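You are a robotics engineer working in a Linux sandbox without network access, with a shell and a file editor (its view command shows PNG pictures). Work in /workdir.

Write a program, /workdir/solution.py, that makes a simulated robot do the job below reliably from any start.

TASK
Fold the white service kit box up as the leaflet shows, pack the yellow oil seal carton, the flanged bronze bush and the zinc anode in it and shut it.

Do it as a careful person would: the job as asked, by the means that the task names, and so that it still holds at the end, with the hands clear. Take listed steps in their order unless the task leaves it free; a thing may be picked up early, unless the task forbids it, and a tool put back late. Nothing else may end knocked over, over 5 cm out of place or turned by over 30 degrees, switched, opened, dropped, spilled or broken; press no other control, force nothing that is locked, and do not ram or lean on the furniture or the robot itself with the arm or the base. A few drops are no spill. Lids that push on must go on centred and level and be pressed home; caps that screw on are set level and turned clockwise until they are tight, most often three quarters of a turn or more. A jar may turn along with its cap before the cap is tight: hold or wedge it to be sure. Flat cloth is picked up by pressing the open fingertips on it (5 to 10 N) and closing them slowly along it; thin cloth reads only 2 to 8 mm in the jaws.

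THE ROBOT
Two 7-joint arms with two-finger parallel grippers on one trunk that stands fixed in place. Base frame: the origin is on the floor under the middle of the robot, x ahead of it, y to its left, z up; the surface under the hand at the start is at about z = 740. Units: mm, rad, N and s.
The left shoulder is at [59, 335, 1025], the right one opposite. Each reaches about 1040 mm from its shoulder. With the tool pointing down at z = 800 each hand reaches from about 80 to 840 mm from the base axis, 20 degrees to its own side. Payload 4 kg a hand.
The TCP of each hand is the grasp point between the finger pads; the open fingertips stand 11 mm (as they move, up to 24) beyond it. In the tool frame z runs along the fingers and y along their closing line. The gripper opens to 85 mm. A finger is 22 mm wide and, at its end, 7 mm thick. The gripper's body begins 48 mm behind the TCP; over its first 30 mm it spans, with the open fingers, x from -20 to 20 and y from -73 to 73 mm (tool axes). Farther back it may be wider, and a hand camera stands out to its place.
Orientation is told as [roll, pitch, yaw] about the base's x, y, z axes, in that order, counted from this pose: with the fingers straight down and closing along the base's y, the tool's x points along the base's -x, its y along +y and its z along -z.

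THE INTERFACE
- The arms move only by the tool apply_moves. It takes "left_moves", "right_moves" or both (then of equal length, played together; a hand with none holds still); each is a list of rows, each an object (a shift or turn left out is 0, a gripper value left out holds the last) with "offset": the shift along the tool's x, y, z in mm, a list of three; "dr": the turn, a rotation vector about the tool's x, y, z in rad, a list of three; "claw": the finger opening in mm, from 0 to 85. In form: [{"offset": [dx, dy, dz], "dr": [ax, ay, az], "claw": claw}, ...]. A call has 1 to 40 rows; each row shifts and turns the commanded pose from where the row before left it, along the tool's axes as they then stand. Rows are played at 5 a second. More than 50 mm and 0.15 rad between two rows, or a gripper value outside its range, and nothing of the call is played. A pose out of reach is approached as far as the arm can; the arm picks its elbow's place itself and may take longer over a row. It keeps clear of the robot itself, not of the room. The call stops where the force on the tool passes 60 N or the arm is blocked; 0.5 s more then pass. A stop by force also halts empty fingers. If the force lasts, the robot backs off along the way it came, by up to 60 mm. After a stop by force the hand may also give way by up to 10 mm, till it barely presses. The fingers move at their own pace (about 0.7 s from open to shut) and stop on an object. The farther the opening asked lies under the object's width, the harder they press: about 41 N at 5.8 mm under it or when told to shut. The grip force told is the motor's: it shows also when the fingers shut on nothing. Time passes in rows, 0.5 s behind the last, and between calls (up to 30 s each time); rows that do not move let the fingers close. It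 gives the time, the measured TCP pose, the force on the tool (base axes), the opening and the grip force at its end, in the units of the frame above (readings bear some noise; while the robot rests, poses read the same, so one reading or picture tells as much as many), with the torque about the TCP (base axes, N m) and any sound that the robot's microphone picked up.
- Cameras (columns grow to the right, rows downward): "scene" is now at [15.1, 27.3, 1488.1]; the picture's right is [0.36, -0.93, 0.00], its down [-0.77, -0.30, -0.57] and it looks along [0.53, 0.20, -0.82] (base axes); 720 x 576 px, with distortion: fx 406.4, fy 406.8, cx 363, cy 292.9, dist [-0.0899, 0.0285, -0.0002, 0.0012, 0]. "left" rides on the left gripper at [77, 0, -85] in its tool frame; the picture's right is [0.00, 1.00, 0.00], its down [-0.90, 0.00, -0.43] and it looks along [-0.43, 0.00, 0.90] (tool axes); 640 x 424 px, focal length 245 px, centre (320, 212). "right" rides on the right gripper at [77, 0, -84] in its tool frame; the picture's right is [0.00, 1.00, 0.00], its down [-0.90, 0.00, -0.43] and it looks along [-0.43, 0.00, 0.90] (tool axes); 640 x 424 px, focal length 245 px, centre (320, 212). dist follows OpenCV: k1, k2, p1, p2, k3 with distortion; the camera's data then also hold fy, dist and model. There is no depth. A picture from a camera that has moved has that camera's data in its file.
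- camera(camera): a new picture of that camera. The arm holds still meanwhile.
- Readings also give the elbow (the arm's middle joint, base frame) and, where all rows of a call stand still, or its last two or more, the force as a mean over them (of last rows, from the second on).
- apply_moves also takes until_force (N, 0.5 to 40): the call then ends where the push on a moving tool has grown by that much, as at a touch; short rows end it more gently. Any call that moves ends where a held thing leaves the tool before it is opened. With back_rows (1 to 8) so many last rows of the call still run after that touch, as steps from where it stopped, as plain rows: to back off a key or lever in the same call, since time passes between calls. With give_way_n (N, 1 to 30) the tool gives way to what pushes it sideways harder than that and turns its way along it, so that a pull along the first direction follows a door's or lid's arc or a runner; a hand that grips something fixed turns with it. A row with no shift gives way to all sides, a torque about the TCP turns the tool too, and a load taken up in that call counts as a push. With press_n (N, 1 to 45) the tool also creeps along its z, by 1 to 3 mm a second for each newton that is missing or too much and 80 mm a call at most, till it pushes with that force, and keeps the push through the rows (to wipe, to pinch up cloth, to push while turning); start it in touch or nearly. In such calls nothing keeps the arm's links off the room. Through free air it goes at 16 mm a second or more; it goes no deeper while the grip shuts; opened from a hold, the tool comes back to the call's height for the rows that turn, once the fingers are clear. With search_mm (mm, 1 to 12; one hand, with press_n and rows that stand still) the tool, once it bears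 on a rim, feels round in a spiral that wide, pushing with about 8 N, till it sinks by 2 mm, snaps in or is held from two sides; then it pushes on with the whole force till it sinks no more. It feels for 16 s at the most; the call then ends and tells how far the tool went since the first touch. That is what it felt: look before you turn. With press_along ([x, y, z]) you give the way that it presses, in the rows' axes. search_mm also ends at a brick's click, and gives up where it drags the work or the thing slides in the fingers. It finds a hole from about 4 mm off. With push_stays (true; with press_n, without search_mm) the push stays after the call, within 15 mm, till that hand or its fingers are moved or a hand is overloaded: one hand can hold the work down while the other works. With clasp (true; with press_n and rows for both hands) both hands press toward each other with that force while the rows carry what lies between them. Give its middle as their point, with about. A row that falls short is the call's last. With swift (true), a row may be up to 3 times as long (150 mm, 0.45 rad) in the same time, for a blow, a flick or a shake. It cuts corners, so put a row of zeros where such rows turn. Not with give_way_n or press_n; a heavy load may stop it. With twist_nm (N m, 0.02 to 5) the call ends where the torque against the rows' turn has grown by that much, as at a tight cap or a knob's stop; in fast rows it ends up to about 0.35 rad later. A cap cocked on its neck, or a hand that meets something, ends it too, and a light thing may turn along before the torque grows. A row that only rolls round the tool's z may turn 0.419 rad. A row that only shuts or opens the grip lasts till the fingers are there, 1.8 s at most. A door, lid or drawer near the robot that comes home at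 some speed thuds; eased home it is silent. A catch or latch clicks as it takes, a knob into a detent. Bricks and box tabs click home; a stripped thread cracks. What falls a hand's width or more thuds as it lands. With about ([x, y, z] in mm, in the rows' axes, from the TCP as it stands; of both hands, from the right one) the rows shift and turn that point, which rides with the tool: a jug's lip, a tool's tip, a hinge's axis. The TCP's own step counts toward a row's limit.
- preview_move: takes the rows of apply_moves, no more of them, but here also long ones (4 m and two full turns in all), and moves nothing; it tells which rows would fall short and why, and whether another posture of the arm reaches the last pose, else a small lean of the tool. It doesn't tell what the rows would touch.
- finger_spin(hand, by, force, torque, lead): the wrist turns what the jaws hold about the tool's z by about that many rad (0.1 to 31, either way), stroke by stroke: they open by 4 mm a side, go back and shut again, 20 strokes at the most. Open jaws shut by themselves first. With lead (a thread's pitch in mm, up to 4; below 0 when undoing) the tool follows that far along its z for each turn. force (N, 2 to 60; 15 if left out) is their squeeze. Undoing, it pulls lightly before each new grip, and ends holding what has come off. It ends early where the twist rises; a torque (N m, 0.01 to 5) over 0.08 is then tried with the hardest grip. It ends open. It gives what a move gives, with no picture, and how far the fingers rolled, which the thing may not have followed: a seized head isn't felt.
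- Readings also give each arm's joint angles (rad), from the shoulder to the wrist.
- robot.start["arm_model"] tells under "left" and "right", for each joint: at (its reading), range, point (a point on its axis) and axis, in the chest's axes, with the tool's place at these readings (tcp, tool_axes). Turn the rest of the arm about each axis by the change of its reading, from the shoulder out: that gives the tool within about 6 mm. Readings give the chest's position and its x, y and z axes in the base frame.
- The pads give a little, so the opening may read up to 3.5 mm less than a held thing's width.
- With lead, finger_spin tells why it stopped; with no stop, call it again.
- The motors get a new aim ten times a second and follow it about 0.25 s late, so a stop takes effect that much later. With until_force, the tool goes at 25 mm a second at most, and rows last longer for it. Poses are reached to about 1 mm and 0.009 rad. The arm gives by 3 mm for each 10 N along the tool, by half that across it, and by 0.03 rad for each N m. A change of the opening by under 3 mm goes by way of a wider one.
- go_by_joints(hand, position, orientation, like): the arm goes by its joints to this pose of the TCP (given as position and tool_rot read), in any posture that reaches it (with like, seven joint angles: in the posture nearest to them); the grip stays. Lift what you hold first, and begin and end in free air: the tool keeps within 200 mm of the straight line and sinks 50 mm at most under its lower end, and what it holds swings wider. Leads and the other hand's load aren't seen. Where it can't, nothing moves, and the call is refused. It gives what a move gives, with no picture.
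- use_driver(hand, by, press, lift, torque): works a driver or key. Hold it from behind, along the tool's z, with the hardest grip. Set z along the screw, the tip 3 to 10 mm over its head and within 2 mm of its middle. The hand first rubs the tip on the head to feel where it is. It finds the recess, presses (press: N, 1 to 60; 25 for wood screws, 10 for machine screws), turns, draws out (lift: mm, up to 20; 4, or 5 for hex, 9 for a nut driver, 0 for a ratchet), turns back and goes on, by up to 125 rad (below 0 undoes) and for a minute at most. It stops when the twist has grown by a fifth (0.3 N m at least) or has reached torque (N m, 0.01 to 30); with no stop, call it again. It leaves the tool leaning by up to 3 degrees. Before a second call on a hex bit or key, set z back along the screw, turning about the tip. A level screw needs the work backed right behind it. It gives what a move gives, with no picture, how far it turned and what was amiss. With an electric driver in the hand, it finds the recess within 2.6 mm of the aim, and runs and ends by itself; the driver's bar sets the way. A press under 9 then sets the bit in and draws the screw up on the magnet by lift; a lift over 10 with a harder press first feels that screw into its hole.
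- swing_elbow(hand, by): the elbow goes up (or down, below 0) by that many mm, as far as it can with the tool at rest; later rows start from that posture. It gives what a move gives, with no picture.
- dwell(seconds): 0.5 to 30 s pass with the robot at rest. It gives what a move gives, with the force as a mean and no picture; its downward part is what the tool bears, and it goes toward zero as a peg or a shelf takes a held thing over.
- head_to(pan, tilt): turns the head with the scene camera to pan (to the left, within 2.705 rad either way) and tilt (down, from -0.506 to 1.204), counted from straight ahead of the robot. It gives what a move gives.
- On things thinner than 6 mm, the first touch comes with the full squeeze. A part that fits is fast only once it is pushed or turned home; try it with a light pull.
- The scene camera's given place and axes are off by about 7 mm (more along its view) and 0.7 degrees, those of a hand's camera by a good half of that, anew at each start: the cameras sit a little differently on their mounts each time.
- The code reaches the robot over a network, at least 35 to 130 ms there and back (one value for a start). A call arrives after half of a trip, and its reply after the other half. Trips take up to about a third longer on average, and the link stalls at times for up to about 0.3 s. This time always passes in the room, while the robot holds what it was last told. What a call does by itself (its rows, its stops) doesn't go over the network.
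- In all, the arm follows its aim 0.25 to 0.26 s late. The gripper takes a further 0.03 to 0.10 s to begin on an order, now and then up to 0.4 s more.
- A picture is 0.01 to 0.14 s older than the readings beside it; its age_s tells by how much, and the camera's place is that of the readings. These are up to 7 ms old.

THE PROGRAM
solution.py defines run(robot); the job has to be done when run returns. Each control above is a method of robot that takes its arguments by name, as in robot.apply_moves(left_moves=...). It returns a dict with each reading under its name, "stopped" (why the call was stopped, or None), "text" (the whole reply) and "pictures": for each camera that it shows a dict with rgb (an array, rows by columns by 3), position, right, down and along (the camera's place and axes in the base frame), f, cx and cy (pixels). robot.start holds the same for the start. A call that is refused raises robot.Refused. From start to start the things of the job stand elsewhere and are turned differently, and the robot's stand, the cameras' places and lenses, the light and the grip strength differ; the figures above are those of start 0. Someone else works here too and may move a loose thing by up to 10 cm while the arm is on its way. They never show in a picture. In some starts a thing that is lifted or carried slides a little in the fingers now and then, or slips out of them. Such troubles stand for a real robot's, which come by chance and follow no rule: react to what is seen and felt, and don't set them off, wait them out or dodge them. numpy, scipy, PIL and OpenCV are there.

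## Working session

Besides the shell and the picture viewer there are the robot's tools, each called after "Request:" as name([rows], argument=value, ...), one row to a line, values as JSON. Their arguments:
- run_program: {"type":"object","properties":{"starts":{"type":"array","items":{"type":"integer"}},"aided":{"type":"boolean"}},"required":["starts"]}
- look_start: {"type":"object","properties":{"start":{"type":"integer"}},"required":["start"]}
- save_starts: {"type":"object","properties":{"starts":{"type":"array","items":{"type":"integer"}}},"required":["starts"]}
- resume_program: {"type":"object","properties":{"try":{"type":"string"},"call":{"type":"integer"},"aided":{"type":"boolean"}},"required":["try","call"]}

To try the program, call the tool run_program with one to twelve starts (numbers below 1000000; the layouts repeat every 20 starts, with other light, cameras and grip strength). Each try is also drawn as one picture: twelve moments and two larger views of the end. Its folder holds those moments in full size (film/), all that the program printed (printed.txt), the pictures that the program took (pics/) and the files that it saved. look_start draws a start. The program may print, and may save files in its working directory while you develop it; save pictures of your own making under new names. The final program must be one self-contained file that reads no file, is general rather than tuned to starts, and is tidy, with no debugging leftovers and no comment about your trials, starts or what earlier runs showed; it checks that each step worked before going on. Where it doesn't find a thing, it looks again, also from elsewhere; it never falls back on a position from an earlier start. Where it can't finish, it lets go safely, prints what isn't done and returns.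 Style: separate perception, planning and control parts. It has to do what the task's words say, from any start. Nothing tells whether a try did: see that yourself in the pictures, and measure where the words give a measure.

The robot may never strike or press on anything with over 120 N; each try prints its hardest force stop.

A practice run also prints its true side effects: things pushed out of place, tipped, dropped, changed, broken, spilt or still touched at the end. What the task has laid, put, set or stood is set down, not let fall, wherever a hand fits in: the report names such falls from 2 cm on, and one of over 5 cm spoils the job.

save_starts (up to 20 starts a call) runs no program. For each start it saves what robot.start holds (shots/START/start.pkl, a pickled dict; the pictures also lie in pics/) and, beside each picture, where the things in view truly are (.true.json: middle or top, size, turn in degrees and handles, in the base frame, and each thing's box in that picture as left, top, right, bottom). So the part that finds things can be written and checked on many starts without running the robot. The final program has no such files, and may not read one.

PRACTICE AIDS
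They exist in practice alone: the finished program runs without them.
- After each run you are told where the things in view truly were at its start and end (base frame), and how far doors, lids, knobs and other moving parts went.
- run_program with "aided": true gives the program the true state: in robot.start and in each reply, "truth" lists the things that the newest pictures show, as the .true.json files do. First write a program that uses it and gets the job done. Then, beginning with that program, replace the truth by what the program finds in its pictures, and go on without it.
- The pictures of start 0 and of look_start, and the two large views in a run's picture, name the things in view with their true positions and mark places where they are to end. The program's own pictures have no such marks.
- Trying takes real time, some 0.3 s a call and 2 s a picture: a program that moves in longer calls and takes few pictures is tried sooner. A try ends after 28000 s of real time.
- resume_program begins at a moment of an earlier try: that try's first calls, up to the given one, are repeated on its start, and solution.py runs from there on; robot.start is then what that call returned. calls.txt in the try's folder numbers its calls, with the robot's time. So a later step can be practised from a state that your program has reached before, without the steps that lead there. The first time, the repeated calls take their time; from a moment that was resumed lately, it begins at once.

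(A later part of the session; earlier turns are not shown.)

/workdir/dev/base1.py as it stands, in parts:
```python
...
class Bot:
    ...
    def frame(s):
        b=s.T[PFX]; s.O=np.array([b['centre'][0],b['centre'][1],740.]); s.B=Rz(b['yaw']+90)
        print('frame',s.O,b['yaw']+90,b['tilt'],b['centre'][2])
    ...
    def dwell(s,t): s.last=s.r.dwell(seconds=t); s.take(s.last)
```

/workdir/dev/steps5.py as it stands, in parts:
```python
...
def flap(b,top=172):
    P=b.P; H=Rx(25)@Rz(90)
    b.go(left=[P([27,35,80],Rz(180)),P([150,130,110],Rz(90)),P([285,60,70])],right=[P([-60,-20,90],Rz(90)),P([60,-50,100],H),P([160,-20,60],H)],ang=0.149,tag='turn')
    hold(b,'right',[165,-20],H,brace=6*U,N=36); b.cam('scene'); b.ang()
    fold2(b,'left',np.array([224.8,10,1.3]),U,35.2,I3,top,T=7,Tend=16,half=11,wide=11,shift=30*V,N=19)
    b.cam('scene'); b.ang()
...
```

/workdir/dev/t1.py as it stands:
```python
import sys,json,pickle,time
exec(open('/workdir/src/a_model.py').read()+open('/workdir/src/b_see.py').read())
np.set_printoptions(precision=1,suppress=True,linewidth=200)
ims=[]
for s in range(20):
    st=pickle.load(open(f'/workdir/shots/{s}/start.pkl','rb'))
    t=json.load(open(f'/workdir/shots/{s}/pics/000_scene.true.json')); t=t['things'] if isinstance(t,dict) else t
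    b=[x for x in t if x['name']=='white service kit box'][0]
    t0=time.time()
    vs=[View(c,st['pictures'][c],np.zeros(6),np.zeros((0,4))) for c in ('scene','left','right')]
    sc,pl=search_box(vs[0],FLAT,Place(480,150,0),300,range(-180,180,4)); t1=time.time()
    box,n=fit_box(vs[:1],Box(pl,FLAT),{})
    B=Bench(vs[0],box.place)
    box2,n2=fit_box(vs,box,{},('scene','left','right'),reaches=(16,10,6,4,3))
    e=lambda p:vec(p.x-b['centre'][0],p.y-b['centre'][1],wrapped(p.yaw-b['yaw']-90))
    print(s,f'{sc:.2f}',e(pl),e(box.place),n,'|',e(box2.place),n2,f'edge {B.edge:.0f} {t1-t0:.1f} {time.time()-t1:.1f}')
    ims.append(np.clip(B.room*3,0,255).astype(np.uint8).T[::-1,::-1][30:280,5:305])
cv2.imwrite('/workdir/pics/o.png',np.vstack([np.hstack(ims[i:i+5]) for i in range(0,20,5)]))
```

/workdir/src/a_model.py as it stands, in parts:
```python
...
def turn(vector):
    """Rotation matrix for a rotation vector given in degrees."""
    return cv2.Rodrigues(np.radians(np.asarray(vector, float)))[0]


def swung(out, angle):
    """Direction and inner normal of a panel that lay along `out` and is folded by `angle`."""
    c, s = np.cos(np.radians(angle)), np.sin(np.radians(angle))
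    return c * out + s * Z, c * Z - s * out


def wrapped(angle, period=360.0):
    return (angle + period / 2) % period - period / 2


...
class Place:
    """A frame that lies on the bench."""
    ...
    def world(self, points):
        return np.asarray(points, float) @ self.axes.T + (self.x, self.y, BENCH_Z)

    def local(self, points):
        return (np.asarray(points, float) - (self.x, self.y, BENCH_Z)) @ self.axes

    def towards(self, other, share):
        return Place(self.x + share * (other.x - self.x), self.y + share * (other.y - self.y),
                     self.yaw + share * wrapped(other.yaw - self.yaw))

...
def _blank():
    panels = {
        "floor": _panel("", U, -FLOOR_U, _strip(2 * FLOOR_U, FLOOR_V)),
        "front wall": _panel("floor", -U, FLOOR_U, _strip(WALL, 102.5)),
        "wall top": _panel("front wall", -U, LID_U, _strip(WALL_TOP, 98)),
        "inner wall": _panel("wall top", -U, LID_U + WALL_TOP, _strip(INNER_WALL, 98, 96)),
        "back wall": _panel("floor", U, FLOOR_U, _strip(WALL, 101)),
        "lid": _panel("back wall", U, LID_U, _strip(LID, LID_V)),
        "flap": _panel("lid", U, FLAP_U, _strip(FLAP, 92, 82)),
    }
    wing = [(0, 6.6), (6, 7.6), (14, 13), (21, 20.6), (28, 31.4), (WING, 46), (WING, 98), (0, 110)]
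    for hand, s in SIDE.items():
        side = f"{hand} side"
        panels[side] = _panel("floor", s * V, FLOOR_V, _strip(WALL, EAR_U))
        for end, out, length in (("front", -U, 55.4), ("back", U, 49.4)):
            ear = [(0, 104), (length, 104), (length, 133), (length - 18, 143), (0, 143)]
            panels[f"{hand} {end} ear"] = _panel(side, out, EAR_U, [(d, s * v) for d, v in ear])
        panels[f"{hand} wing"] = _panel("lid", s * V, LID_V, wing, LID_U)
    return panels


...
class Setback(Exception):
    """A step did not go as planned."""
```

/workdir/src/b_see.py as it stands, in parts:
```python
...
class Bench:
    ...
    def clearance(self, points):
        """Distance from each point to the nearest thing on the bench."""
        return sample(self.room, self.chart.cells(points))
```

View /workdir/pics/leaf2.png

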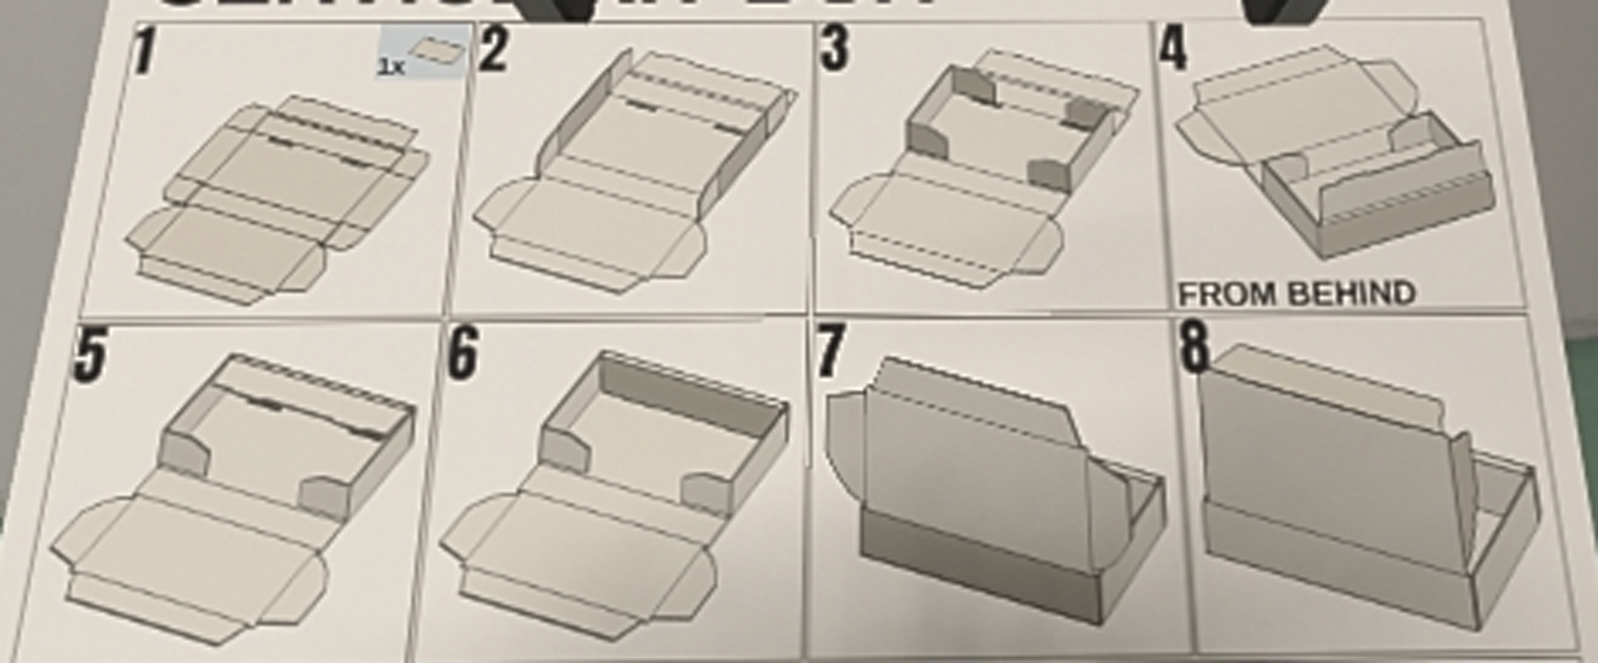

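View /workdir/start0/pics/000_scene.png

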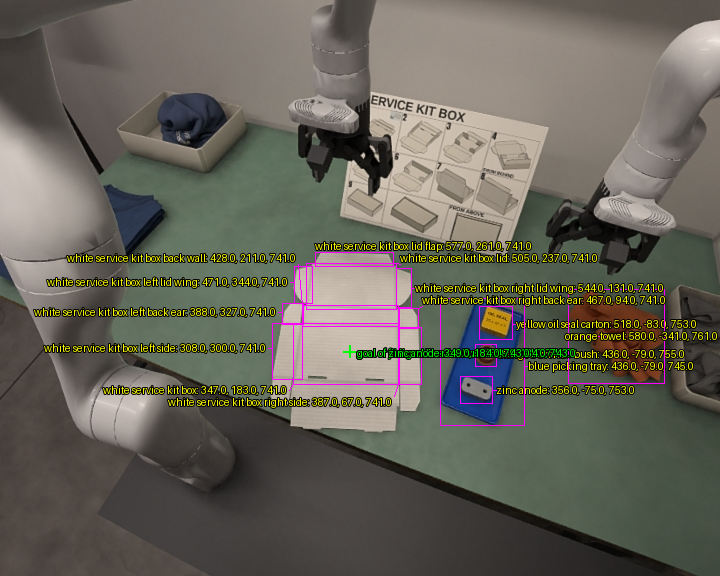

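```bash
cd /workdir; python3 dev/t1.py | tail -20; python3 - <<'E'
import pickle,numpy as np
st=pickle.load(open('/workdir/shots/8/start.pkl','rb'))
print([k for k in st]); m=st['arm_model']; print(m['right']); 
print(st['text'][:1500])
for s in range(20):
    st=pickle.load(open(f'/workdir/shots/{s}/start.pkl','rb')); print(s,st['left_position'],st['right_position'],st['left_tool_rot'],st['right_tool_rot'],st['head pan, tilt'],st['chest position'])
E
```

```text
0 1.53 [1. 7. 1.] [ 1.2  6.1 -0.4] 236 | [-0.9  1.3 -0.4] 501 edge 182 3.1 0.4
1 1.41 [ 5.  6. -1.] [9.3 4.8 1.2] 159 | [-1.6 -1.6 -0. ] 514 edge 234 3.1 0.5
2 1.53 [15. 17. -2.] [12.4 16.2 -0.4] 228 | [-0.9 -0.8 -0.2] 644 edge 242 3.0 0.4
3 1.62 [ 5. 11.  1.] [ 3.1 12.4  0.9] 240 | [ 1.  -3.2  0.2] 632 edge 286 2.8 0.3
4 1.43 [-3. -2.  0.] [-5.7 -0.6 -0. ] 227 | [-2.5 -1.3 -0.2] 637 edge 378 2.8 0.4
5 1.51 [14. 10.  0.] [13.6  7.9 -0.1] 203 | [-3.8 -1.5 -0.2] 616 edge 290 2.7 0.3
6 1.49 [-5. -7.  0.] [-5.3 -5.4 -0.8] 210 | [-6.1 -2.3 -0.5] 523 edge 278 2.7 0.3
7 1.58 [3. 5. 1.] [0.8 5.5 0.4] 256 | [ 0.3 -3.2 -0.1] 637 edge 178 2.7 0.3
8 1.53 [-1.  3.  1.] [-1.3  2.6 -0.2] 255 | [ 0.1 -2.2 -0.5] 538 edge 230 2.8 0.3
9 1.64 [ 7.  0. -1.] [ 6.6  0.9 -0.3] 247 | [-1.  -1.7  0.2] 526 edge 182 2.8 0.3
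10 1.54 [ 3. 15.  1.] [ 4.3 12.9  0.7] 221 | [ 0.2  0.9 -0.1] 586 edge 286 2.9 0.4
11 1.62 [19.  4. -1.] [15.4  3.7  0.2] 199 | [-0.2 -1.4  0.2] 711 edge 242 2.9 0.4
12 1.63 [11. -5.  0.] [10.4 -5.  -0.2] 244 | [-0.4 -1.9 -0.4] 612 edge 290 2.7 0.5
13 1.70 [ 2. -8. -1.] [ 2.  -8.7 -0.1] 241 | [ 0.7  0.2 -0.1] 678 edge 178 2.9 0.3
14 1.61 [-4. -3. -1.] [-5.4 -2.4 -0.7] 232 | [-2.5 -1.9 -0.3] 644 edge 374 2.8 0.4
15 1.56 [ 6.  4. -1.] [ 3.5  1.2 -0. ] 157 | [-1.9 -0.7 -0.2] 599 edge 182 2.8 0.3
16 1.45 [-13.  -2.  -2.] [-10.2  -4.   -0.4] 256 | [-6.  -0.1 -0.4] 755 edge 270 2.8 0.4
17 1.54 [-5. -1. -1.] [-4.6 -0.5 -0.4] 205 | [-0.9  0.9 -0.2] 517 edge 178 2.9 0.5
18 1.63 [16. -1.  1.] [12.5 -0.1  0.2] 179 | [-1.9  0.2  0.2] 527 edge 242 2.8 0.3
19 1.56 [ 0. -4. -1.] [-0.5 -7.3  0.2] 253 | [-1.2 -2.6  0.1] 564 edge 178 2.7 0.4
['stopped', 'text', 't', 'left_position', 'left_tool_rot', 'left_force', 'left_wrist_torque', 'left_gripper_width', 'left_grasp_force', 'left_joint angles', 'left_elbow', 'right_position', 'right_tool_rot', 'right_force', 'right_wrist_torque', 'right_gripper_width', 'right_grasp_force', 'right_joint angles', 'right_elbow', 'chest position', 'chest axes', 'head pan, tilt', 'pictures', 'arm_model']
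{'at': [-0.49899, 0.74124, -1.08769, 1.40743, 0.65485, 1.37986, 2.54347], 'range': [[-3.05433, 3.05433], [-2.19911, 2.19911], [-3.05433, 3.05433], [0.03491, 2.53073], [-3.05433, 3.05433], [-2.04204, 2.04204], [-3.05433, 3.05433]], 'point': [[60.0, -330.0, -128.4], [57.4, -334.7, 0.0], [179.1, -408.3, 155.2], [301.6, -471.7, 314.2], [468.5, -351.9, 278.5], [554.4, -293.1, 258.4], [554.3, -293.0, 90.9]], 'axis': [[0.0, 0.0, 1.0], [0.4785, 0.8781, 0.0], [-0.5929, 0.3231, -0.7376], [-0.3512, 0.7205, 0.598], [-0.8114, -0.5529, 0.1896], [-0.5631, 0.8264, -0.0001], [-0.0002, -0.0001, 1.0]], 'slides': [False, False, False, False, False, False, False], 'tcp': [554.3, -293.0, -51.1], 'tool_axes': [[-1.0, 0.0, -0.0002], [0.0, 1.0, 0.0001], [0.0002, 0.0001, -1.0]]}
t: 0.0
left_position: [516.2, 170.0, 986.9]
left_tool_rot: [0.0, 0.0, 0.0]
left_force: [-0.1, -0.6, 0.1]
left_wrist_torque: [0.02, -0.04, -0.02]
left_gripper_width: 85.1
left_grasp_force: 0.1
left_joint angles: [0.03, 0.511, -0.49, 1.438, 0.244, 1.253, 2.599]
left_elbow: [264.8, 329.4, 1393.8]
right_position: [554.3, -292.9, 973.6]
right_tool_rot: [0.0, 0.0, 0.0]
right_force: [-0.2, 0.2, 0.3]
right_wrist_torque: [0.02, 0.02, 0.02]
right_gripper_width: 85.0
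right_grasp_force: 0.0
right_joint angles: [-0.499, 0.742, -1.087, 1.407, 0.654, 1.381, 2.543]
right_elbow: [302.4, -473.3, 1336.2]
chest position: [-0.1, -0.1, 1024.6]
chest axes: [[1.0, 0.0, 0.0], [0.0, 1.0, 0.0], [0.0, 0.0, 1.0]]
head pan, tilt: [-0.058, 0.967]
0 [489.3, 236.3, 1051.9] [519.3, -159.0, 997.1] [0.0, 0.0, 0.0] [0.003, 0.0, 0.002] [0.367, 0.969] [0.2, 0.2, 1024.7]
1 [506.3, 198.4, 1036.5] [498.3, -216.5, 1055.6] [0.0, 0.0, 0.0] [0.0, 0.0, 0.0] [-0.035, 1.201] [-0.0, 0.0, 1024.8]
2 [469.6, 273.6, 1023.5] [487.7, -240.2, 1072.4] [0.001, 0.0, 0.002] [0.0, -0.002, 0.0] [0.195, 1.103] [-0.1, 0.0, 1024.7]
3 [447.5, 105.0, 1042.0] [485.4, -331.9, 992.1] [0.0, 0.0, 0.0] [0.0, 0.0, 0.0] [0.093, 0.963] [-0.1, -0.0, 1024.7]
4 [427.3, 170.1, 1077.7] [470.4, -272.3, 1050.5] [0.0, 0.0, 0.002] [0.0, -0.002, 0.0] [0.169, 0.944] [0.1, 0.0, 1024.9]
5 [477.9, 258.8, 1071.7] [438.0, -139.7, 1062.9] [0.0, 0.0, 0.0] [0.0, 0.0, 0.0] [0.232, 1.058] [0.1, -0.0, 1024.7]
6 [510.7, 185.2, 1017.6] [513.3, -282.3, 1041.6] [0.0, 0.0, 0.0] [0.0, -0.002, 0.0] [0.0, 1.122] [0.0, -0.0, 1024.7]
7 [435.8, 146.7, 1055.1] [478.4, -322.6, 1054.3] [0.0, 0.0, 0.0] [0.0, -0.002, 0.0] [-0.232, 1.028] [0.0, 0.2, 1024.7]
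8 [516.2, 170.0, 986.9] [554.3, -292.9, 973.6] [0.0, 0.0, 0.0] [0.0, 0.0, 0.0] [-0.058, 0.967] [-0.1, -0.1, 1024.6]
9 [490.4, 234.8, 1045.8] [532.7, -107.8, 974.5] [0.0, -0.002, 0.0] [0.0, 0.0, 0.0] [0.051, 1.084] [0.1, 0.2, 1024.6]
10 [500.7, 425.0, 1058.7] [456.2, -57.9, 981.7] [0.0, 0.0, 0.0] [0.0, -0.002, 0.0] [0.3, 0.956] [-0.0, 0.1, 1024.8]
11 [430.6, 161.2, 1063.4] [414.3, -199.4, 1074.2] [0.0, 0.0, 0.0] [0.0, 0.0, 0.0] [-0.169, 1.199] [-0.1, -0.1, 1024.7]
12 [545.0, 310.6, 978.6] [447.3, -106.5, 1063.5] [0.0, -0.002, 0.0] [0.0, 0.0, 0.0] [0.302, 0.991] [0.1, -0.2, 1024.9]
13 [429.4, 164.5, 1059.0] [456.0, -295.4, 1078.4] [0.0, 0.0, 0.002] [0.0, 0.0, 0.0] [-0.188, 1.201] [0.0, -0.0, 1024.7]
14 [510.6, 186.2, 1005.9] [514.4, -175.3, 1012.7] [0.0, 0.0, 0.0] [0.0, 0.0, 0.0] [0.122, 0.911] [0.1, 0.0, 1024.9]
15 [441.7, 128.4, 1060.1] [427.8, -168.8, 1069.7] [0.0, 0.0, 0.0] [0.002, -0.002, 0.0] [0.237, 1.1] [0.1, 0.0, 1024.7]
16 [491.7, 342.1, 1021.4] [453.9, -73.0, 1080.8] [0.0, 0.0, 0.0] [0.0, 0.0, 0.0] [0.358, 0.972] [0.1, -0.2, 1024.8]
17 [501.9, 207.8, 1038.7] [510.7, -186.3, 994.4] [-0.001, 0.0, 0.002] [0.0, -0.002, 0.0] [0.311, 1.201] [-0.0, 0.2, 1024.8]
18 [445.0, 115.9, 1034.8] [483.1, -248.6, 986.8] [0.0, 0.0, 0.0] [0.0, 0.0, 0.0] [-0.152, 1.14] [-0.1, -0.1, 1024.8]
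19 [495.3, 223.2, 978.2] [477.3, -260.3, 1040.2] [0.0, 0.0, 0.0] [0.0, 0.0, 0.0] [-0.211, 1.068] [0.2, -0.0, 1025.0]
```

View /workdir/pics/o.png

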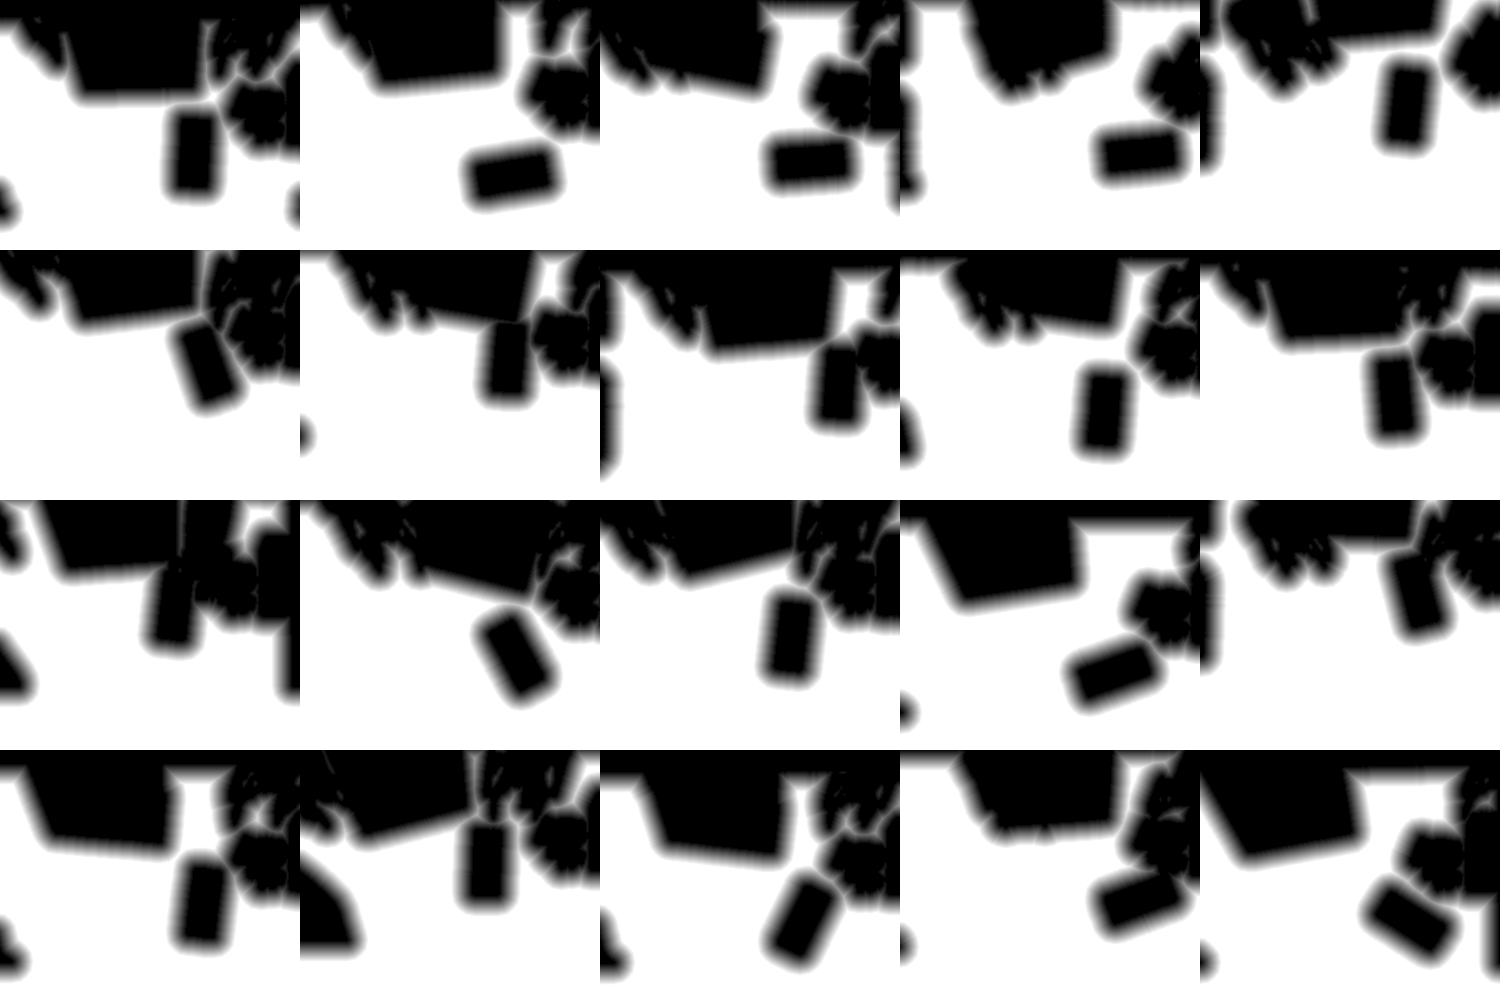

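```bash
cd /workdir; cat > src/c_plan.py <<'E'
# ======================================================================================
# Planning
# ======================================================================================

SHOULDER = {hand: vec(60, 335 * s, 1025) for hand, s in SIDE.items()}
WRIST = 333.0
FINGERTIPS = np.array([[x, y, z] for x in (-11, 11) for y, z in ((-6, 0), (6, 0), (-11.5, 6), (11.5, 6))], float)
NO_PUSH = np.zeros(3)
CLEAR_Z = 72.0


@dataclass(frozen=True)
class Stance:
    """How a hand is turned: its spin about the vertical and the wrist's lean to the back and left."""
    spin: float
    back: float = 0.0
    left: float = 0.0

    @property
    def axes(self):
        return turn(self.back * V) @ turn(-self.left * U) @ turn(self.spin * Z)

    def extent(self, direction):
        """How far the closed fingertips stand out from their middle in this direction."""
        return float(np.max(FINGERTIPS @ self.axes.T @ direction))

    def at(self, tip, opening=0.0, push=NO_PUSH, claw=None):
        return Pose(np.asarray(tip, float), self.axes, opening, push, opening if claw is None else claw)

    def against(self, point, direction, force):
        """Closed fingertips pressing on a face at `point`."""
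        return self.at(point - direction * self.extent(direction), push=force * direction)


@dataclass(frozen=True)
class Pose:
    """The middle between the fingertips, the hand's turn, the gap of the fingers and their push."""
    tip: np.ndarray
    axes: np.ndarray
    opening: float
    push: np.ndarray
    claw: float

    def shifted(self, by):
        return replace(self, tip=self.tip + by, push=NO_PUSH)

    def raised_to(self, z):
        return self.shifted(Z * max(0.0, z - self.tip[2]))

    def pushing(self, push):
        return replace(self, push=push)


def upright(hand):
    return Stance(180 * SIDE[hand])


def parked(hand, spin=None):
    """Beside the box and out of the scene camera's view of it."""
    return Stance(180 * SIDE[hand] if spin is None else spin).at((40, 215 * SIDE[hand], 130))


# ---- Where to work and how to get the blank there ----

def along_outline(corners, spacing=15.0):
    corners = np.array([(u, v, 0) for u, v in corners], float)
    return np.vstack([np.linspace(a, b, int(np.linalg.norm(b - a) / spacing) + 1, endpoint=False)
                      for a, b in zip(corners, np.roll(corners, -1, axis=0))])


def mirrored(half):
    return half + [(u, -v) for u, v in half[::-1]]


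BLANK_OUTLINE = along_outline(mirrored([(-158, 98), (-116, 143), (110, 143), (205, 132), (260, 82)]))
WORK_OUTLINE = along_outline(mirrored([(-195, 135), (-110, 160), (-20, 180), (20, 180), (195, 168), (270, 100), (312, 65)]))
WORK_REACHES = {"left": [(286, 10), (-96, 134), (0, 165), (177, 150)],
                "right": [(-187, -20), (-60, -20), (177, -70), (2, 57), (-96, -134)]}
HANDLES = {"left": vec(195, 55, CARD), "right": vec(-30, -60, CARD)}
EASIEST = Place(420, 140, 0)


def reach_margin(hand, tips):
    distance = np.linalg.norm(tips + WRIST * Z - SHOULDER[hand], axis=-1)
    return np.minimum(distance - 245, 725 - distance)


def work_merit(bench, xs, ys, yaw):
    """Rates places for the box by the room round it and by how easily both arms get at it."""
    def spread(points):
        return Place(0, 0, yaw).world(points) + np.stack([xs, ys, 0 * xs], axis=-1)[:, None]

    room = bench.clearance(spread(WORK_OUTLINE)).min(axis=1)
    support = spread([(-FLOOR_U, v, 0) for v in (-FLOOR_V, FLOOR_V)])[..., 0].min(axis=1) - bench.edge
    reach = np.min([reach_margin(hand, spread([(u, v, 0) for u, v in tips])).min(axis=1)
                    for hand, tips in WORK_REACHES.items()], axis=0)
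    return (np.interp(room, [0, 1, 12, 40], [-150, -30, 0, 8]) + np.interp(support, [-60, 5, 20, 40], [-300, -40, 0, 4])
            + np.interp(reach, [-100, 0, 25, 70], [-300, -30, 0, 20])
            - 0.03 * np.hypot(xs - EASIEST.x, ys - EASIEST.y) - 0.5 * abs(yaw))


def work_place(bench):
    xs, ys = (grid.ravel() for grid in np.meshgrid(np.arange(320.0, 541, 5), np.arange(0.0, 381, 5)))
    options = []
    for yaw in range(-15, 16, 5):
        merit = work_merit(bench, xs, ys, yaw)
        best = int(np.argmax(merit))
        options.append((merit[best], Place(xs[best], ys[best], yaw)))
    return max(options, key=lambda option: option[0])[1]


def drag_route(bench, start, goal):
    """Places from `start` to `goal`: slide to where there is room to turn, turn, and slide on."""
    def route(x, y):
        stops = [start, Place(x, y, start.yaw), Place(x, y, goal.yaw), goal]
        places = [start]
        for a, b in zip(stops, stops[1:]):
            count = int(np.ceil(max(a.distance(b) / 14, abs(wrapped(b.yaw - a.yaw)) / 4)))
            places += [a.towards(b, (index + 1) / count) for index in range(count)]
        return places

    def merit(places):
        room = bench.clearance(np.array([place.world(BLANK_OUTLINE) for place in places])).min(axis=1)
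        inside = np.array([place.world(HANDLES["right"])[0] for place in places]) - bench.edge
        return -len(places) - np.maximum(25 - room, 0).sum() - 2 * np.maximum(30 - inside, 0).sum()

    turning_spots = [(start.x, start.y)] + [(goal.x + dx, goal.y + dy) for dx in range(-60, 91, 30) for dy in range(-90, 121, 30)]
    return max((route(x, y) for x, y in turning_spots), key=merit)


def drag_path(hand, places, force):
    """Poses in the base frame that press on the blank and take it along."""
    points = BASE.local([place.world(HANDLES[hand]) for place in places])
    spans = SHOULDER[hand][:2] - points[:, :2]
    span = spans[np.argmax(np.linalg.norm(spans, axis=1))]
    lean = np.degrees(np.arcsin(np.clip((np.linalg.norm(span) - 650) / WRIST, 0, 0.55))) * span / np.linalg.norm(span)
    return [Stance(180 * SIDE[hand], *lean).against(point, -Z, force) for point in points]


def survey_poses():
    """Pairs of poses from which each hand's camera sees the blank from two opposite sides."""
    return [{"left": Stance(270).at((50, 130, 150)), "right": Stance(-270).at((50, -130, 150))},
            {"left": Stance(90).at((50, 20, 150)), "right": parked("right", -180).shifted(-60 * V)},
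            {"left": parked("left").shifted(60 * V), "right": Stance(-90).at((50, -20, 150))}]


# ---- Sides, wings and flap ----

@dataclass(frozen=True)
class Hold:
    """A hand that pins the box to the bench and leans against the other hand's push."""
    hand: str
    spot: tuple
    stance: Stance
    push: np.ndarray

    @property
    def pose(self):
        return self.stance.against(vec(*self.spot, CARD), -Z, 0)


@dataclass(frozen=True)
class Fold:
    """A panel that a closed hand lifts off the bench by its edge and then bends past upright."""
    panel: str
    hand: str
    hinge: np.ndarray
    out: np.ndarray
    depth: float
    stiffness: float
    edge_push: float
    overbend: float
    rest: tuple
    hold: Hold

    @property
    def stance(self):
        return upright(self.hand)

    @property
    def flank(self):
        """Half the width of the fingertips towards the panel: at their end and farther up."""
        return (11.0, 11.0) if self.out[0] else (6.0, 11.5)

    def outside(self, gap, z):
        return self.stance.at((self.hinge + self.out * (self.depth + self.flank[0] + gap)) * (1, 1, 0) + Z * z)

    def on_edge(self, angle, extra=0.0):
        along, normal = swung(self.out, angle)
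        tip = self.hinge + (self.depth - extra) * along - HALF * (normal if angle else 1.8 * Z) + self.flank[0] * self.out
        return self.stance.at(tip, push=self.stiffness * min(1, angle / 15) * normal - self.edge_push * along)

    def lift(self, extra):
        return [self.on_edge(angle, extra) for angle in np.arange(0, 61, 5)]

    def behind(self, angle, force, preload=0.0):
        along, normal = swung(self.out, angle)
        overlap = np.interp(angle, [90, 130], [0.3, 0.18]) * self.depth
        tip = self.hinge + self.flank[1] * self.out - HALF * normal
        if angle <= 90:
            tip = tip + self.depth * along - overlap * Z
        else:
            tip = tip + (self.depth - overlap) * along
            tip = tip - normal * ((tip - self.hinge) @ normal + HALF + self.stance.extent(normal))
        return self.stance.at(np.maximum(tip, (-np.inf, -np.inf, 2)), push=force * normal - preload * along)

    def bend(self, top):
        return [self.behind(angle, np.interp(angle, [18, 32, 130, 146], [0, self.stiffness, self.stiffness, 11]),
                            np.interp(angle, [25, 60], [2 * self.stiffness - 6, 0]))
                for angle in np.linspace(18, top, 20)]

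    def let_go(self, top):
        return [self.behind(angle, 0) for angle in (150, 130, 110, 90, 75, 60, 45) if self.rest[0] - 12 < angle < top]


def side_fold(hand):
    s = SIDE[hand]
    hold = Hold(OTHER[hand], (0, -45 * s), Stance(-180 * s, left=-12 * s), 4 * s * V - 36 * Z)
    return Fold(f"{hand} side", hand, vec(0, s * FLOOR_V, HALF), s * V, WALL, 3.6, 16, 144, (74, 100), hold)


def wing_fold(hand):
    s = SIDE[hand]
    hold = Hold(OTHER[hand], (172, -45 * s), Stance(-180 * s, left=-12 * s), 4 * s * V - 36 * Z)
    return Fold(f"{hand} wing", hand, vec(177, s * LID_V, HALF), s * V, WING, 4.2, 16, 148, (84, 108), hold)


FLAP_FOLD = Fold("flap", "left", vec(FLAP_U, 15, HALF), U, FLAP, 7.0, 20, 106, (42, 66),
                 Hold("right", (165, -20), Stance(-270, left=-25), 6 * U - 40 * Z))


# ---- Ears ----

def ear_push(hand, end, angle):
    """The fingertips low against the outer face of an ear that is swung in by `angle`."""
    s, f = SIDE[hand], {"front": -1, "back": 1}[end]
    c, n = np.cos(np.radians(angle)), np.sin(np.radians(angle))
    along, normal = f * c * U - s * n * V, -f * n * U - s * c * V
    stance = Stance(180 * s, left=s * np.interp(angle, [50, 100], [6, 0]))
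    return stance.against(vec(f * EAR_U, s * 102.2, 9) + 36 * along - HALF * normal, normal, 1.4)


def ear_paths(hand, end, top):
    """The way down beside the ear, the way that bends it and the way out again."""
    bend = [ear_push(hand, end, angle) for angle in np.linspace(0, top, 16)]
    beside = bend[0].shifted(24 * SIDE[hand] * V)
    back = [ear_push(hand, end, angle).pushing(NO_PUSH) for angle in (135, 110, 85, 62)]
    return [beside.raised_to(CLEAR_Z), beside], bend + bend[-1:] * 14, back + [back[-1].raised_to(CLEAR_Z)]


def side_nudge(hand):
    """Sets a side upright again after its ears have levered it outwards."""
    fold = side_fold(hand)
    outside = fold.stance.at(140 * fold.out + 31 * Z)
    return ([outside.raised_to(CLEAR_Z), outside], [fold.behind(angle, 2) for angle in np.linspace(60, 95, 4)],
            [outside, outside.raised_to(CLEAR_Z)])


# ---- The front wall, which rolls over the ears and locks into the floor ----

ROLLER = Stance(-270)
FRONT_HINGE = vec(-FLOOR_U, -20, HALF)
FRONT_LIFT_HOLD = Hold("left", (-20, 30), Stance(180, 15, 12), -4 * V - 36 * Z)
FRONT_ROLL_HOLD = Hold("left", (28, 35), Stance(180, 15, 12), -4 * U - 33 * Z)


def front_edge(angle, extra=0.0):
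    """The fingertips against the right edge of the front's strip, lifting it by friction."""
    along, normal = swung(-U, angle)
    tip = vec(-FLOOR_U, -108 + extra, HALF) + 76 * along - HALF * (normal if angle else 1.8 * Z)
    return ROLLER.at(tip, push=13 * V + 3.5 * min(1, angle / 15) * normal)


def front_round():
    """From the lifted edge round to the strip's free end."""
    clear = front_edge(45).shifted(-14 * V)
    end = FRONT_HINGE - 112 * U
    return [clear, ROLLER.at(vec(end[0], clear.tip[1], 60)), ROLLER.at(end + 35 * Z), ROLLER.at(end + 2 * Z)]


def front_raise():
    poses = []
    for angle in np.linspace(10, 90, 13):
        along, normal = swung(-U, angle)
        tip = FRONT_HINGE + 91 * along - HALF * normal - 11.5 * U - np.interp(angle, [40, 80], [14, 22]) * Z
        poses.append(ROLLER.at(np.maximum(tip, (-np.inf, -np.inf, 2)),
                               push=3.2 * normal - np.interp(angle, [30, 65], [7, 0]) * along))
    return poses


def on_inner_wall(wall, top, inner, distance):
    """A point on the inner wall's outer face and its inward normal, for these three crease angles."""
    point = FRONT_HINGE
    for length, angle in ((WALL, wall), (WALL_TOP, wall + top), (distance, wall + top + inner)):
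        along, normal = swung(-U, angle)
        point = point + length * along
    return point - HALF * normal, normal


def front_tip_over():
    """Bends the strip over the ears, lets the wall ease back off them and bends it again."""
    stages = [(90, top, 10, np.interp(top, [0, 75], [20, 30]), 7) for top in np.linspace(5, 75, 8)]
    stages += [(82, 55, 7, 30, 3), (72, 45, 5, 30, 1.5), (78, 55, 7, 30, 3.5), (84, 68, 10, 30, 5)]
    return [ROLLER.against(*on_inner_wall(*stage[:4]), stage[4]) for stage in stages]


def front_roll_in():
    """Opens the hand on the strip; one finger then backs the wall while the other swings the strip in."""
    def straddling(wall, top, inner, distance, force, opening=None, outer=None):
        point, normal = on_inner_wall(wall, top, inner, distance)
        point = point + Z * 6 * np.tan(np.radians(max(0, 180 - wall - top - inner)))
        opening = opening or point[0] - outer
        return ROLLER.at(point - U * opening / 2, opening, force * normal[2] * Z)

    poses = [straddling(84, 68, 10, 30, 5, opening) for opening in (6, 12, 18, 24, 30, 36, 42, 48, 48, 48, 48)]
    poses += [straddling(85, 80, 12, 32, 6, 52), straddling(85, 90, 12, 35, 7, 54), straddling(87, 95, 17, 36, 7, outer=-72)]
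    for inner, force in ((28, 8), (40, 8), (52, 7), (62, 5)):
        poses += [straddling(89, 96, inner, 37, force, outer=-66)] * 4
    return poses


def front_pinch(tilt=0.0, push=NO_PUSH):
    """Both walls between the fingers, tilted about the front wall's foot."""
    stance = Stance(-270, back=tilt)
    tip = FRONT_HINGE + turn(tilt * V) @ vec(WALL_TOP / 2, 0, 8)
    return stance.at(tip, 10, push, claw=0)


def on_ridge(stance, v):
    return stance.against(vec(RIDGE_U, v, RIM_Z), -Z, 0)


# ---- The lid ----

LID_RAISE_HOLD = Hold("right", (-20, -25), Stance(-15, -15, -20), -25 * Z)
RIDGE_STANCE = Stance(-15, -15, -20)
BLOCKER = Stance(-180, 15, -20)


def on_lid(wall, lid, distance):
    """A point on the lid's outer face and its inward normal."""
    along, normal = swung(U, wall + lid)
    return vec(FLOOR_U, 0, HALF) + WALL * swung(U, wall)[0] + distance * along - HALF * normal, normal


def flap_grip(wall, opening=0.0, pull=0.0, back_off=0.0):
    """The fingers round the standing flap while the back wall is raised by `wall`."""
    point, normal = on_lid(wall, 0, LID + pull)
    stance = Stance(270, back=-np.interp(wall, [15, 80], [0, 35]))
    return stance.at(point + HALF * normal + 20 * V + stance.axes @ Z * (13 + back_off), opening)


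def lid_push(wall, lid, inset, opening, tilt=0.0, force=1.5):
    """The far finger on the lid, `inset` from the flap's crease; the near one in front of the flap."""
    point, normal = on_lid(wall, lid, LID - inset)
    point = point + U * inset * max(0.0, normal[2])
    return Stance(270, back=-tilt).at(point + 15 * V - turn(-tilt * V) @ U * opening / 2, opening, force * normal)


def lid_tuck():
    """The near finger draws the flap in behind the front wall, and the far one lowers the lid."""
    stages = [(66, 24, 3, 1), (66, 32, 6, 3), (66, 40, 9, 5), (66, 46, 10, 7), (70, 45, 10, 7), (74, 44, 10, 7), (78, 43, 10, 7)]
    poses = []
    for lid, inset, tilt, force in stages:
        pose = lid_push(90, lid, inset, 46, tilt)
        poses += [pose.pushing(pose.push + force * U)] * 2
    return poses, [back_block(force) for *_, force in stages for _ in range(2)]


def back_block(force=0.0):
    return BLOCKER.against(vec(FLOOR_U + HALF + 1.5, 10, 22), -U, force)


E
cat > src/d_control.py <<'E'
# ======================================================================================
# Control
# ======================================================================================

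DOWN = np.diag([-1.0, 1.0, -1.0])
ROW_TURN = 0.14
ROWS_PER_CALL = 40


def finger_reach(opening):
    """How far the fingertips stand beyond the TCP."""
    return np.sqrt(57.5 ** 2 - (37 - (85.4 - np.clip(opening, 0, 85)) / 2) ** 2) - 33


def lean_and_spin(hand, rotation):
    """Splits a tool's rotation into a lean and a spin that lies within the wrist's range."""
    up = -rotation[:, 2]
    lean = np.cross(Z, up) / np.sinc(np.arccos(np.clip(up[2], -1, 1)) / np.pi) * 180 / np.pi
    level = turn(lean).T @ rotation @ DOWN
    middle = 135 * SIDE[hand]
    return np.append(lean[:2], middle + wrapped(np.degrees(np.arctan2(level[1, 0], level[0, 0])) - middle))


def rotation_between(first, second):
    return Rotation.from_matrix(first.T @ second).as_rotvec()


class Arms:
    """Plays poses as rows, keeps track of what each hand is told and makes up for the arms' give."""

    def __init__(self, robot):
        self.robot, self.reading, self.place = robot, robot.start, BASE
        self.aim = {hand: self.measured(hand) for hand in HANDS}
        self.claw = {hand: min(85.0, self.opening(hand)) for hand in HANDS}

    def measured(self, hand):
        rotation = Rotation.from_euler("xyz", self.reading[f"{hand}_tool_rot"]).as_matrix() @ DOWN
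        return np.array(self.reading[f"{hand}_position"], float), rotation

    def opening(self, hand):
        return float(self.reading[f"{hand}_gripper_width"])

    def push(self, hand):
        """The force that the hand exerts, in the box's frame."""
        return -np.array(self.reading[f"{hand}_force"], float) @ self.place.axes

    def pose(self, hand):
        position, rotation = self.measured(hand)
        tip = self.place.local(position + rotation[:, 2] * finger_reach(self.opening(hand)))
        return Pose(tip, self.place.axes.T @ rotation @ DOWN, self.opening(hand), NO_PUSH, self.claw[hand])

    def give(self, hand):
        """The arm's compliance at the TCP in base axes, in mm per N."""
        return np.diag([1 / 1.4, 1 / 1.4, 1 / 2.3])

    def _target(self, hand, pose):
        rotation = self.place.axes @ pose.axes @ DOWN
        position = self.place.world(pose.tip) - rotation[:, 2] * finger_reach(pose.opening)
        return position + self.give(hand) @ self.place.axes @ pose.push, rotation, float(pose.claw)

    def _subdivided(self, targets, step):
        """Equally long lists of targets, no two of them more than a row apart."""
        ways = {hand: [] for hand in targets}
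        last = {hand: self.aim[hand] for hand in targets}
        for index in range(max(map(len, targets.values()))):
            legs = {}
            for hand, way in targets.items():
                position, rotation, claw = way[min(index, len(way) - 1)]
                legs[hand] = (last[hand][0], position, lean_and_spin(hand, last[hand][1]), lean_and_spin(hand, rotation), claw)
                last[hand] = position, rotation
            count = max(max(np.linalg.norm(b - a) / step, np.radians(np.linalg.norm(d - c)) / ROW_TURN)
                        for a, b, c, d, _ in legs.values())
            count = max(1, int(np.ceil(count - 0.02)))
            for share in np.arange(1, count + 1) / count:
                for hand, (a, b, c, d, claw) in legs.items():
                    x, y, spin = c + share * (d - c)
                    ways[hand].append((a + share * (b - a), turn((x, y, 0)) @ turn(spin * Z) @ DOWN, claw))
        return ways

    def _rows(self, hand, way):
        rows = []
        for position, rotation, claw in way:
            last_position, last_rotation = self.aim[hand]
            rows.append({"offset": ((position - last_position) @ last_rotation).tolist(),
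                         "dr": rotation_between(last_rotation, rotation).tolist(), "claw": claw})
            self.aim[hand], self.claw[hand] = (position, rotation), claw
        return rows

    def _settle(self, hand, lost):
        """Corrects the tracked aim by the reading: fully after a stop, gently in free air."""
        position, rotation = self.measured(hand)
        push = self.place.axes @ self.push(hand)
        aim, aim_rotation = self.aim[hand]
        loaded = np.linalg.norm(push) > 2.5
        if lost or (not loaded and np.linalg.norm(position - aim) > 4):
            self.aim[hand] = position + loaded * self.give(hand) @ push, rotation
        elif not loaded:
            halfway = Rotation.from_rotvec(rotation_between(aim_rotation, rotation) / 2).as_matrix()
            self.aim[hand] = (aim + position) / 2, aim_rotation @ halfway

    def move(self, step=40.0, until_force=None, **paths):
        """Takes each named hand through its poses; returns whether a touch ended the move."""
        targets = {hand: [self._target(hand, pose) for pose in (path if isinstance(path, list) else [path])]
                   for hand, path in paths.items()}
        options = {} if until_force is None else {"until_force": until_force}
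        interruptions = 0
        while any(targets.values()):
            kept = {hand: [(*self.aim[hand], self.claw[hand])] for hand in HANDS}
            ways = self._subdivided(targets, step)
            rows = {f"{hand}_moves": self._rows(hand, way[:ROWS_PER_CALL]) for hand, way in ways.items()}
            self.reading = self.robot.apply_moves(**rows, **options)
            text, stopped = self.reading["text"], self.reading["stopped"]
            for hand in HANDS:
                if stopped or hand in ways:
                    self._settle(hand, lost=bool(stopped) or "out of reach" in text)
            if not stopped:
                targets = {hand: way[ROWS_PER_CALL:] for hand, way in ways.items()}
            elif "left the tool" in text and interruptions < 3:
                interruptions += 1
                row = re.search(r"stopped in row (\d+)", text)
                done = int(row.group(1)) - 1 if row else 0
                targets = {**kept, **{hand: way[done:] for hand, way in ways.items()}}
            elif until_force is not None:
                return True
            else:
                raise Setback(f"an arm was stopped: {stopped}")
        return False

    def press(self, hand, pose, push, floor=-np.inf):
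        """Bears on something at `pose` until the hand exerts `push`; the aim sinks to `floor` at most."""
        asked = 0.75 * push
        for _ in range(4):
            self.move(8, **{hand: pose.pushing(asked)})
            missing = push - self.push(hand)
            if np.linalg.norm(missing) < 3.5 or self.pose(hand).tip[2] < floor:
                break
            asked = asked + missing

    def ease_off(self, hand, z):
        """Takes the load off a hand and lifts it straight up to `z`."""
        pose = self.pose(hand)
        self.move(15, **{hand: [pose, pose.shifted(15 * Z)]})
        return pose.raised_to(z)

    def wait(self, seconds):
        self.reading = self.robot.dwell(seconds=seconds)

    def turn_head(self, pan, tilt):
        self.reading = self.robot.head_to(pan=pan, tilt=tilt)

    def picture(self, camera):
        return self.robot.camera(camera=camera)["pictures"][camera]

    def limbs(self, but=None):
        """Spheres that cover the arms."""
        spheres = []
        for hand in HANDS:
            if hand != but:
                position, rotation = self.measured(hand)
                for x, z, radius in ((0, -50, 55), (0, -95, 58), (72, -105, 50), (30, -125, 50)):
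                    spheres.append([*(position + rotation @ (x, 0, z)), radius])
                joints = [position - 140 * rotation[:, 2], position - 309 * rotation[:, 2],
                          np.array(self.reading[f"{hand}_elbow"], float), SHOULDER[hand]]
                for a, b, radius in zip(joints, joints[1:], (50, 65, 72)):
                    spheres += [[*centre, radius] for centre in np.linspace(a, b, 10)]
        return np.array(spheres)


E
python3 - <<'E'
import json
t=json.load(open('/workdir/shots/8/pics/000_scene.true.json')); t=t['things'] if isinstance(t,dict) else t
for x in t: print({k:v for k,v in x.items() if k!='box'})
E
cat runs/040_start8/calls.txt | tail -5
```

```text
{'name': 'white service kit box', 'centre': [449.0, 151.0, 741.0], 'size': [203.0, 128.0, 3.0], 'yaw': -91.0, 'tilt': 0, 'foot_top_z': [740.0, 743.0]}
{'name': 'yellow oil seal carton', 'centre': [484.0, -127.0, 753.0], 'size': [54.0, 54.0, 18.0], 'yaw': -95.0, 'tilt': 0, 'foot_top_z': [744.0, 762.0]}
{'name': 'white service kit box inside', 'top': [450.0, 151.0, 743.0], 'size': [176.0, 91.0], 'yaw': -91.0}
{'name': 'flanged bronze bush', 'centre': [402.0, -119.0, 755.0], 'size': [42.0, 40.0, 22.0], 'yaw': -95.0, 'tilt': 0, 'foot_top_z': [744.0, 766.0]}
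{'name': 'zinc anode', 'centre': [323.0, -112.0, 753.0], 'size': [56.0, 30.0, 18.0], 'yaw': -95.0, 'tilt': 0, 'foot_top_z': [744.0, 762.0]}
{'name': 'orange towel', 'centre': [630.0, -391.0, 761.0], 'corners': [[551.0, -468.0, 754.0], [689.0, -467.0, 768.0], [735.0, -320.0, 752.0], [647.0, -283.0, 741.0]], 'top_z': 795.0}
{'name': 'white service kit box back wall', 'centre': [534.0, 149.0, 741.0], 'moves': 'turns', 'axis': [-0.03, -1.0, 0.0], 'pivot': [513.0, 149.0, 741.0], 'now': -0.0, 'shut_open': [90.0, 0.0]}
{'name': 'white service kit box lid', 'centre': [615.0, 147.0, 741.0], 'moves': 'turns', 'axis': [-0.03, -1.0, 0.0], 'pivot': [556.0, 148.0, 741.0], 'now': -0.0, 'shut_open': [90.0, 0.0]}
{'name': 'white service kit box left back ear', 'centre': [537.0, 271.0, 741.0], 'handles': [[555.0, 262.0, 741.0]], 'moves': 'turns', 'axis': [-0.03, -1.0, 0.0], 'pivot': [512.0, 273.0, 741.0], 'now': 0.0, 'shut_open': [90.0, 0.0]}
{'name': 'white service kit box left side', 'centre': [452.0, 274.0, 741.0], 'moves': 'turns', 'axis': [1.0, -0.03, 0.0], 'pivot': [451.0, 252.0, 741.0], 'now': 0.0, 'shut_open': [90.0, 0.0]}
{'name': 'white service kit box left lid wing', 'centre': [620.0, 259.0, 741.0], 'handles': [[630.0, 270.0, 741.0]], 'moves': 'turns', 'axis': [1.0, -0.03, 0.0], 'pivot': [617.0, 244.0, 741.0], 'now': 0.0, 'shut_open': [90.0, 0.0]}
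{'name': 'white service kit box right back ear', 'centre': [531.0, 26.0, 741.0], 'handles': [[549.0, 29.0, 741.0]], 'moves': 'turns', 'axis': [-0.03, -1.0, 0.0], 'pivot': [506.0, 26.0, 741.0], 'now': 0.0, 'shut_open': [90.0, 0.0]}
{'name': 'white service kit box front wall', 'centre': [363.0, 153.0, 741.0], 'moves': 'turns', 'axis': [0.03, 1.0, 0.0], 'pivot': [385.0, 152.0, 741.0], 'now': -0.0, 'shut_open': [90.0, 0.0]}
{'name': 'white service kit box right side', 'centre': [446.0, 28.0, 741.0], 'moves': 'turns', 'axis': [-1.0, 0.03, 0.0], 'pivot': [446.0, 49.0, 741.0], 'now': 0.0, 'shut_open': [90.0, 0.0]}
{'name': 'white service kit box right lid wing', 'centre': [615.0, 34.0, 741.0], 'handles': [[624.0, 22.0, 741.0]], 'moves': 'turns', 'axis': [-1.0, 0.03, 0.0], 'pivot': [612.0, 50.0, 741.0], 'now': 0.0, 'shut_open': [90.0, 0.0]}
{'name': 'white service kit box lid flap', 'centre': [691.0, 145.0, 741.0], 'handles': [[701.0, 144.0, 741.0]], 'moves': 'turns', 'axis': [-0.03, -1.0, 0.0], 'pivot': [674.0, 145.0, 741.0], 'now': 0.0, 'shut_open': [90.0, 0.0]}
250 439.1 s apply_moves
251 439.2 s camera
252 441.1 s apply_moves
253 461.6 s dwell
254 461.7 s camera
```

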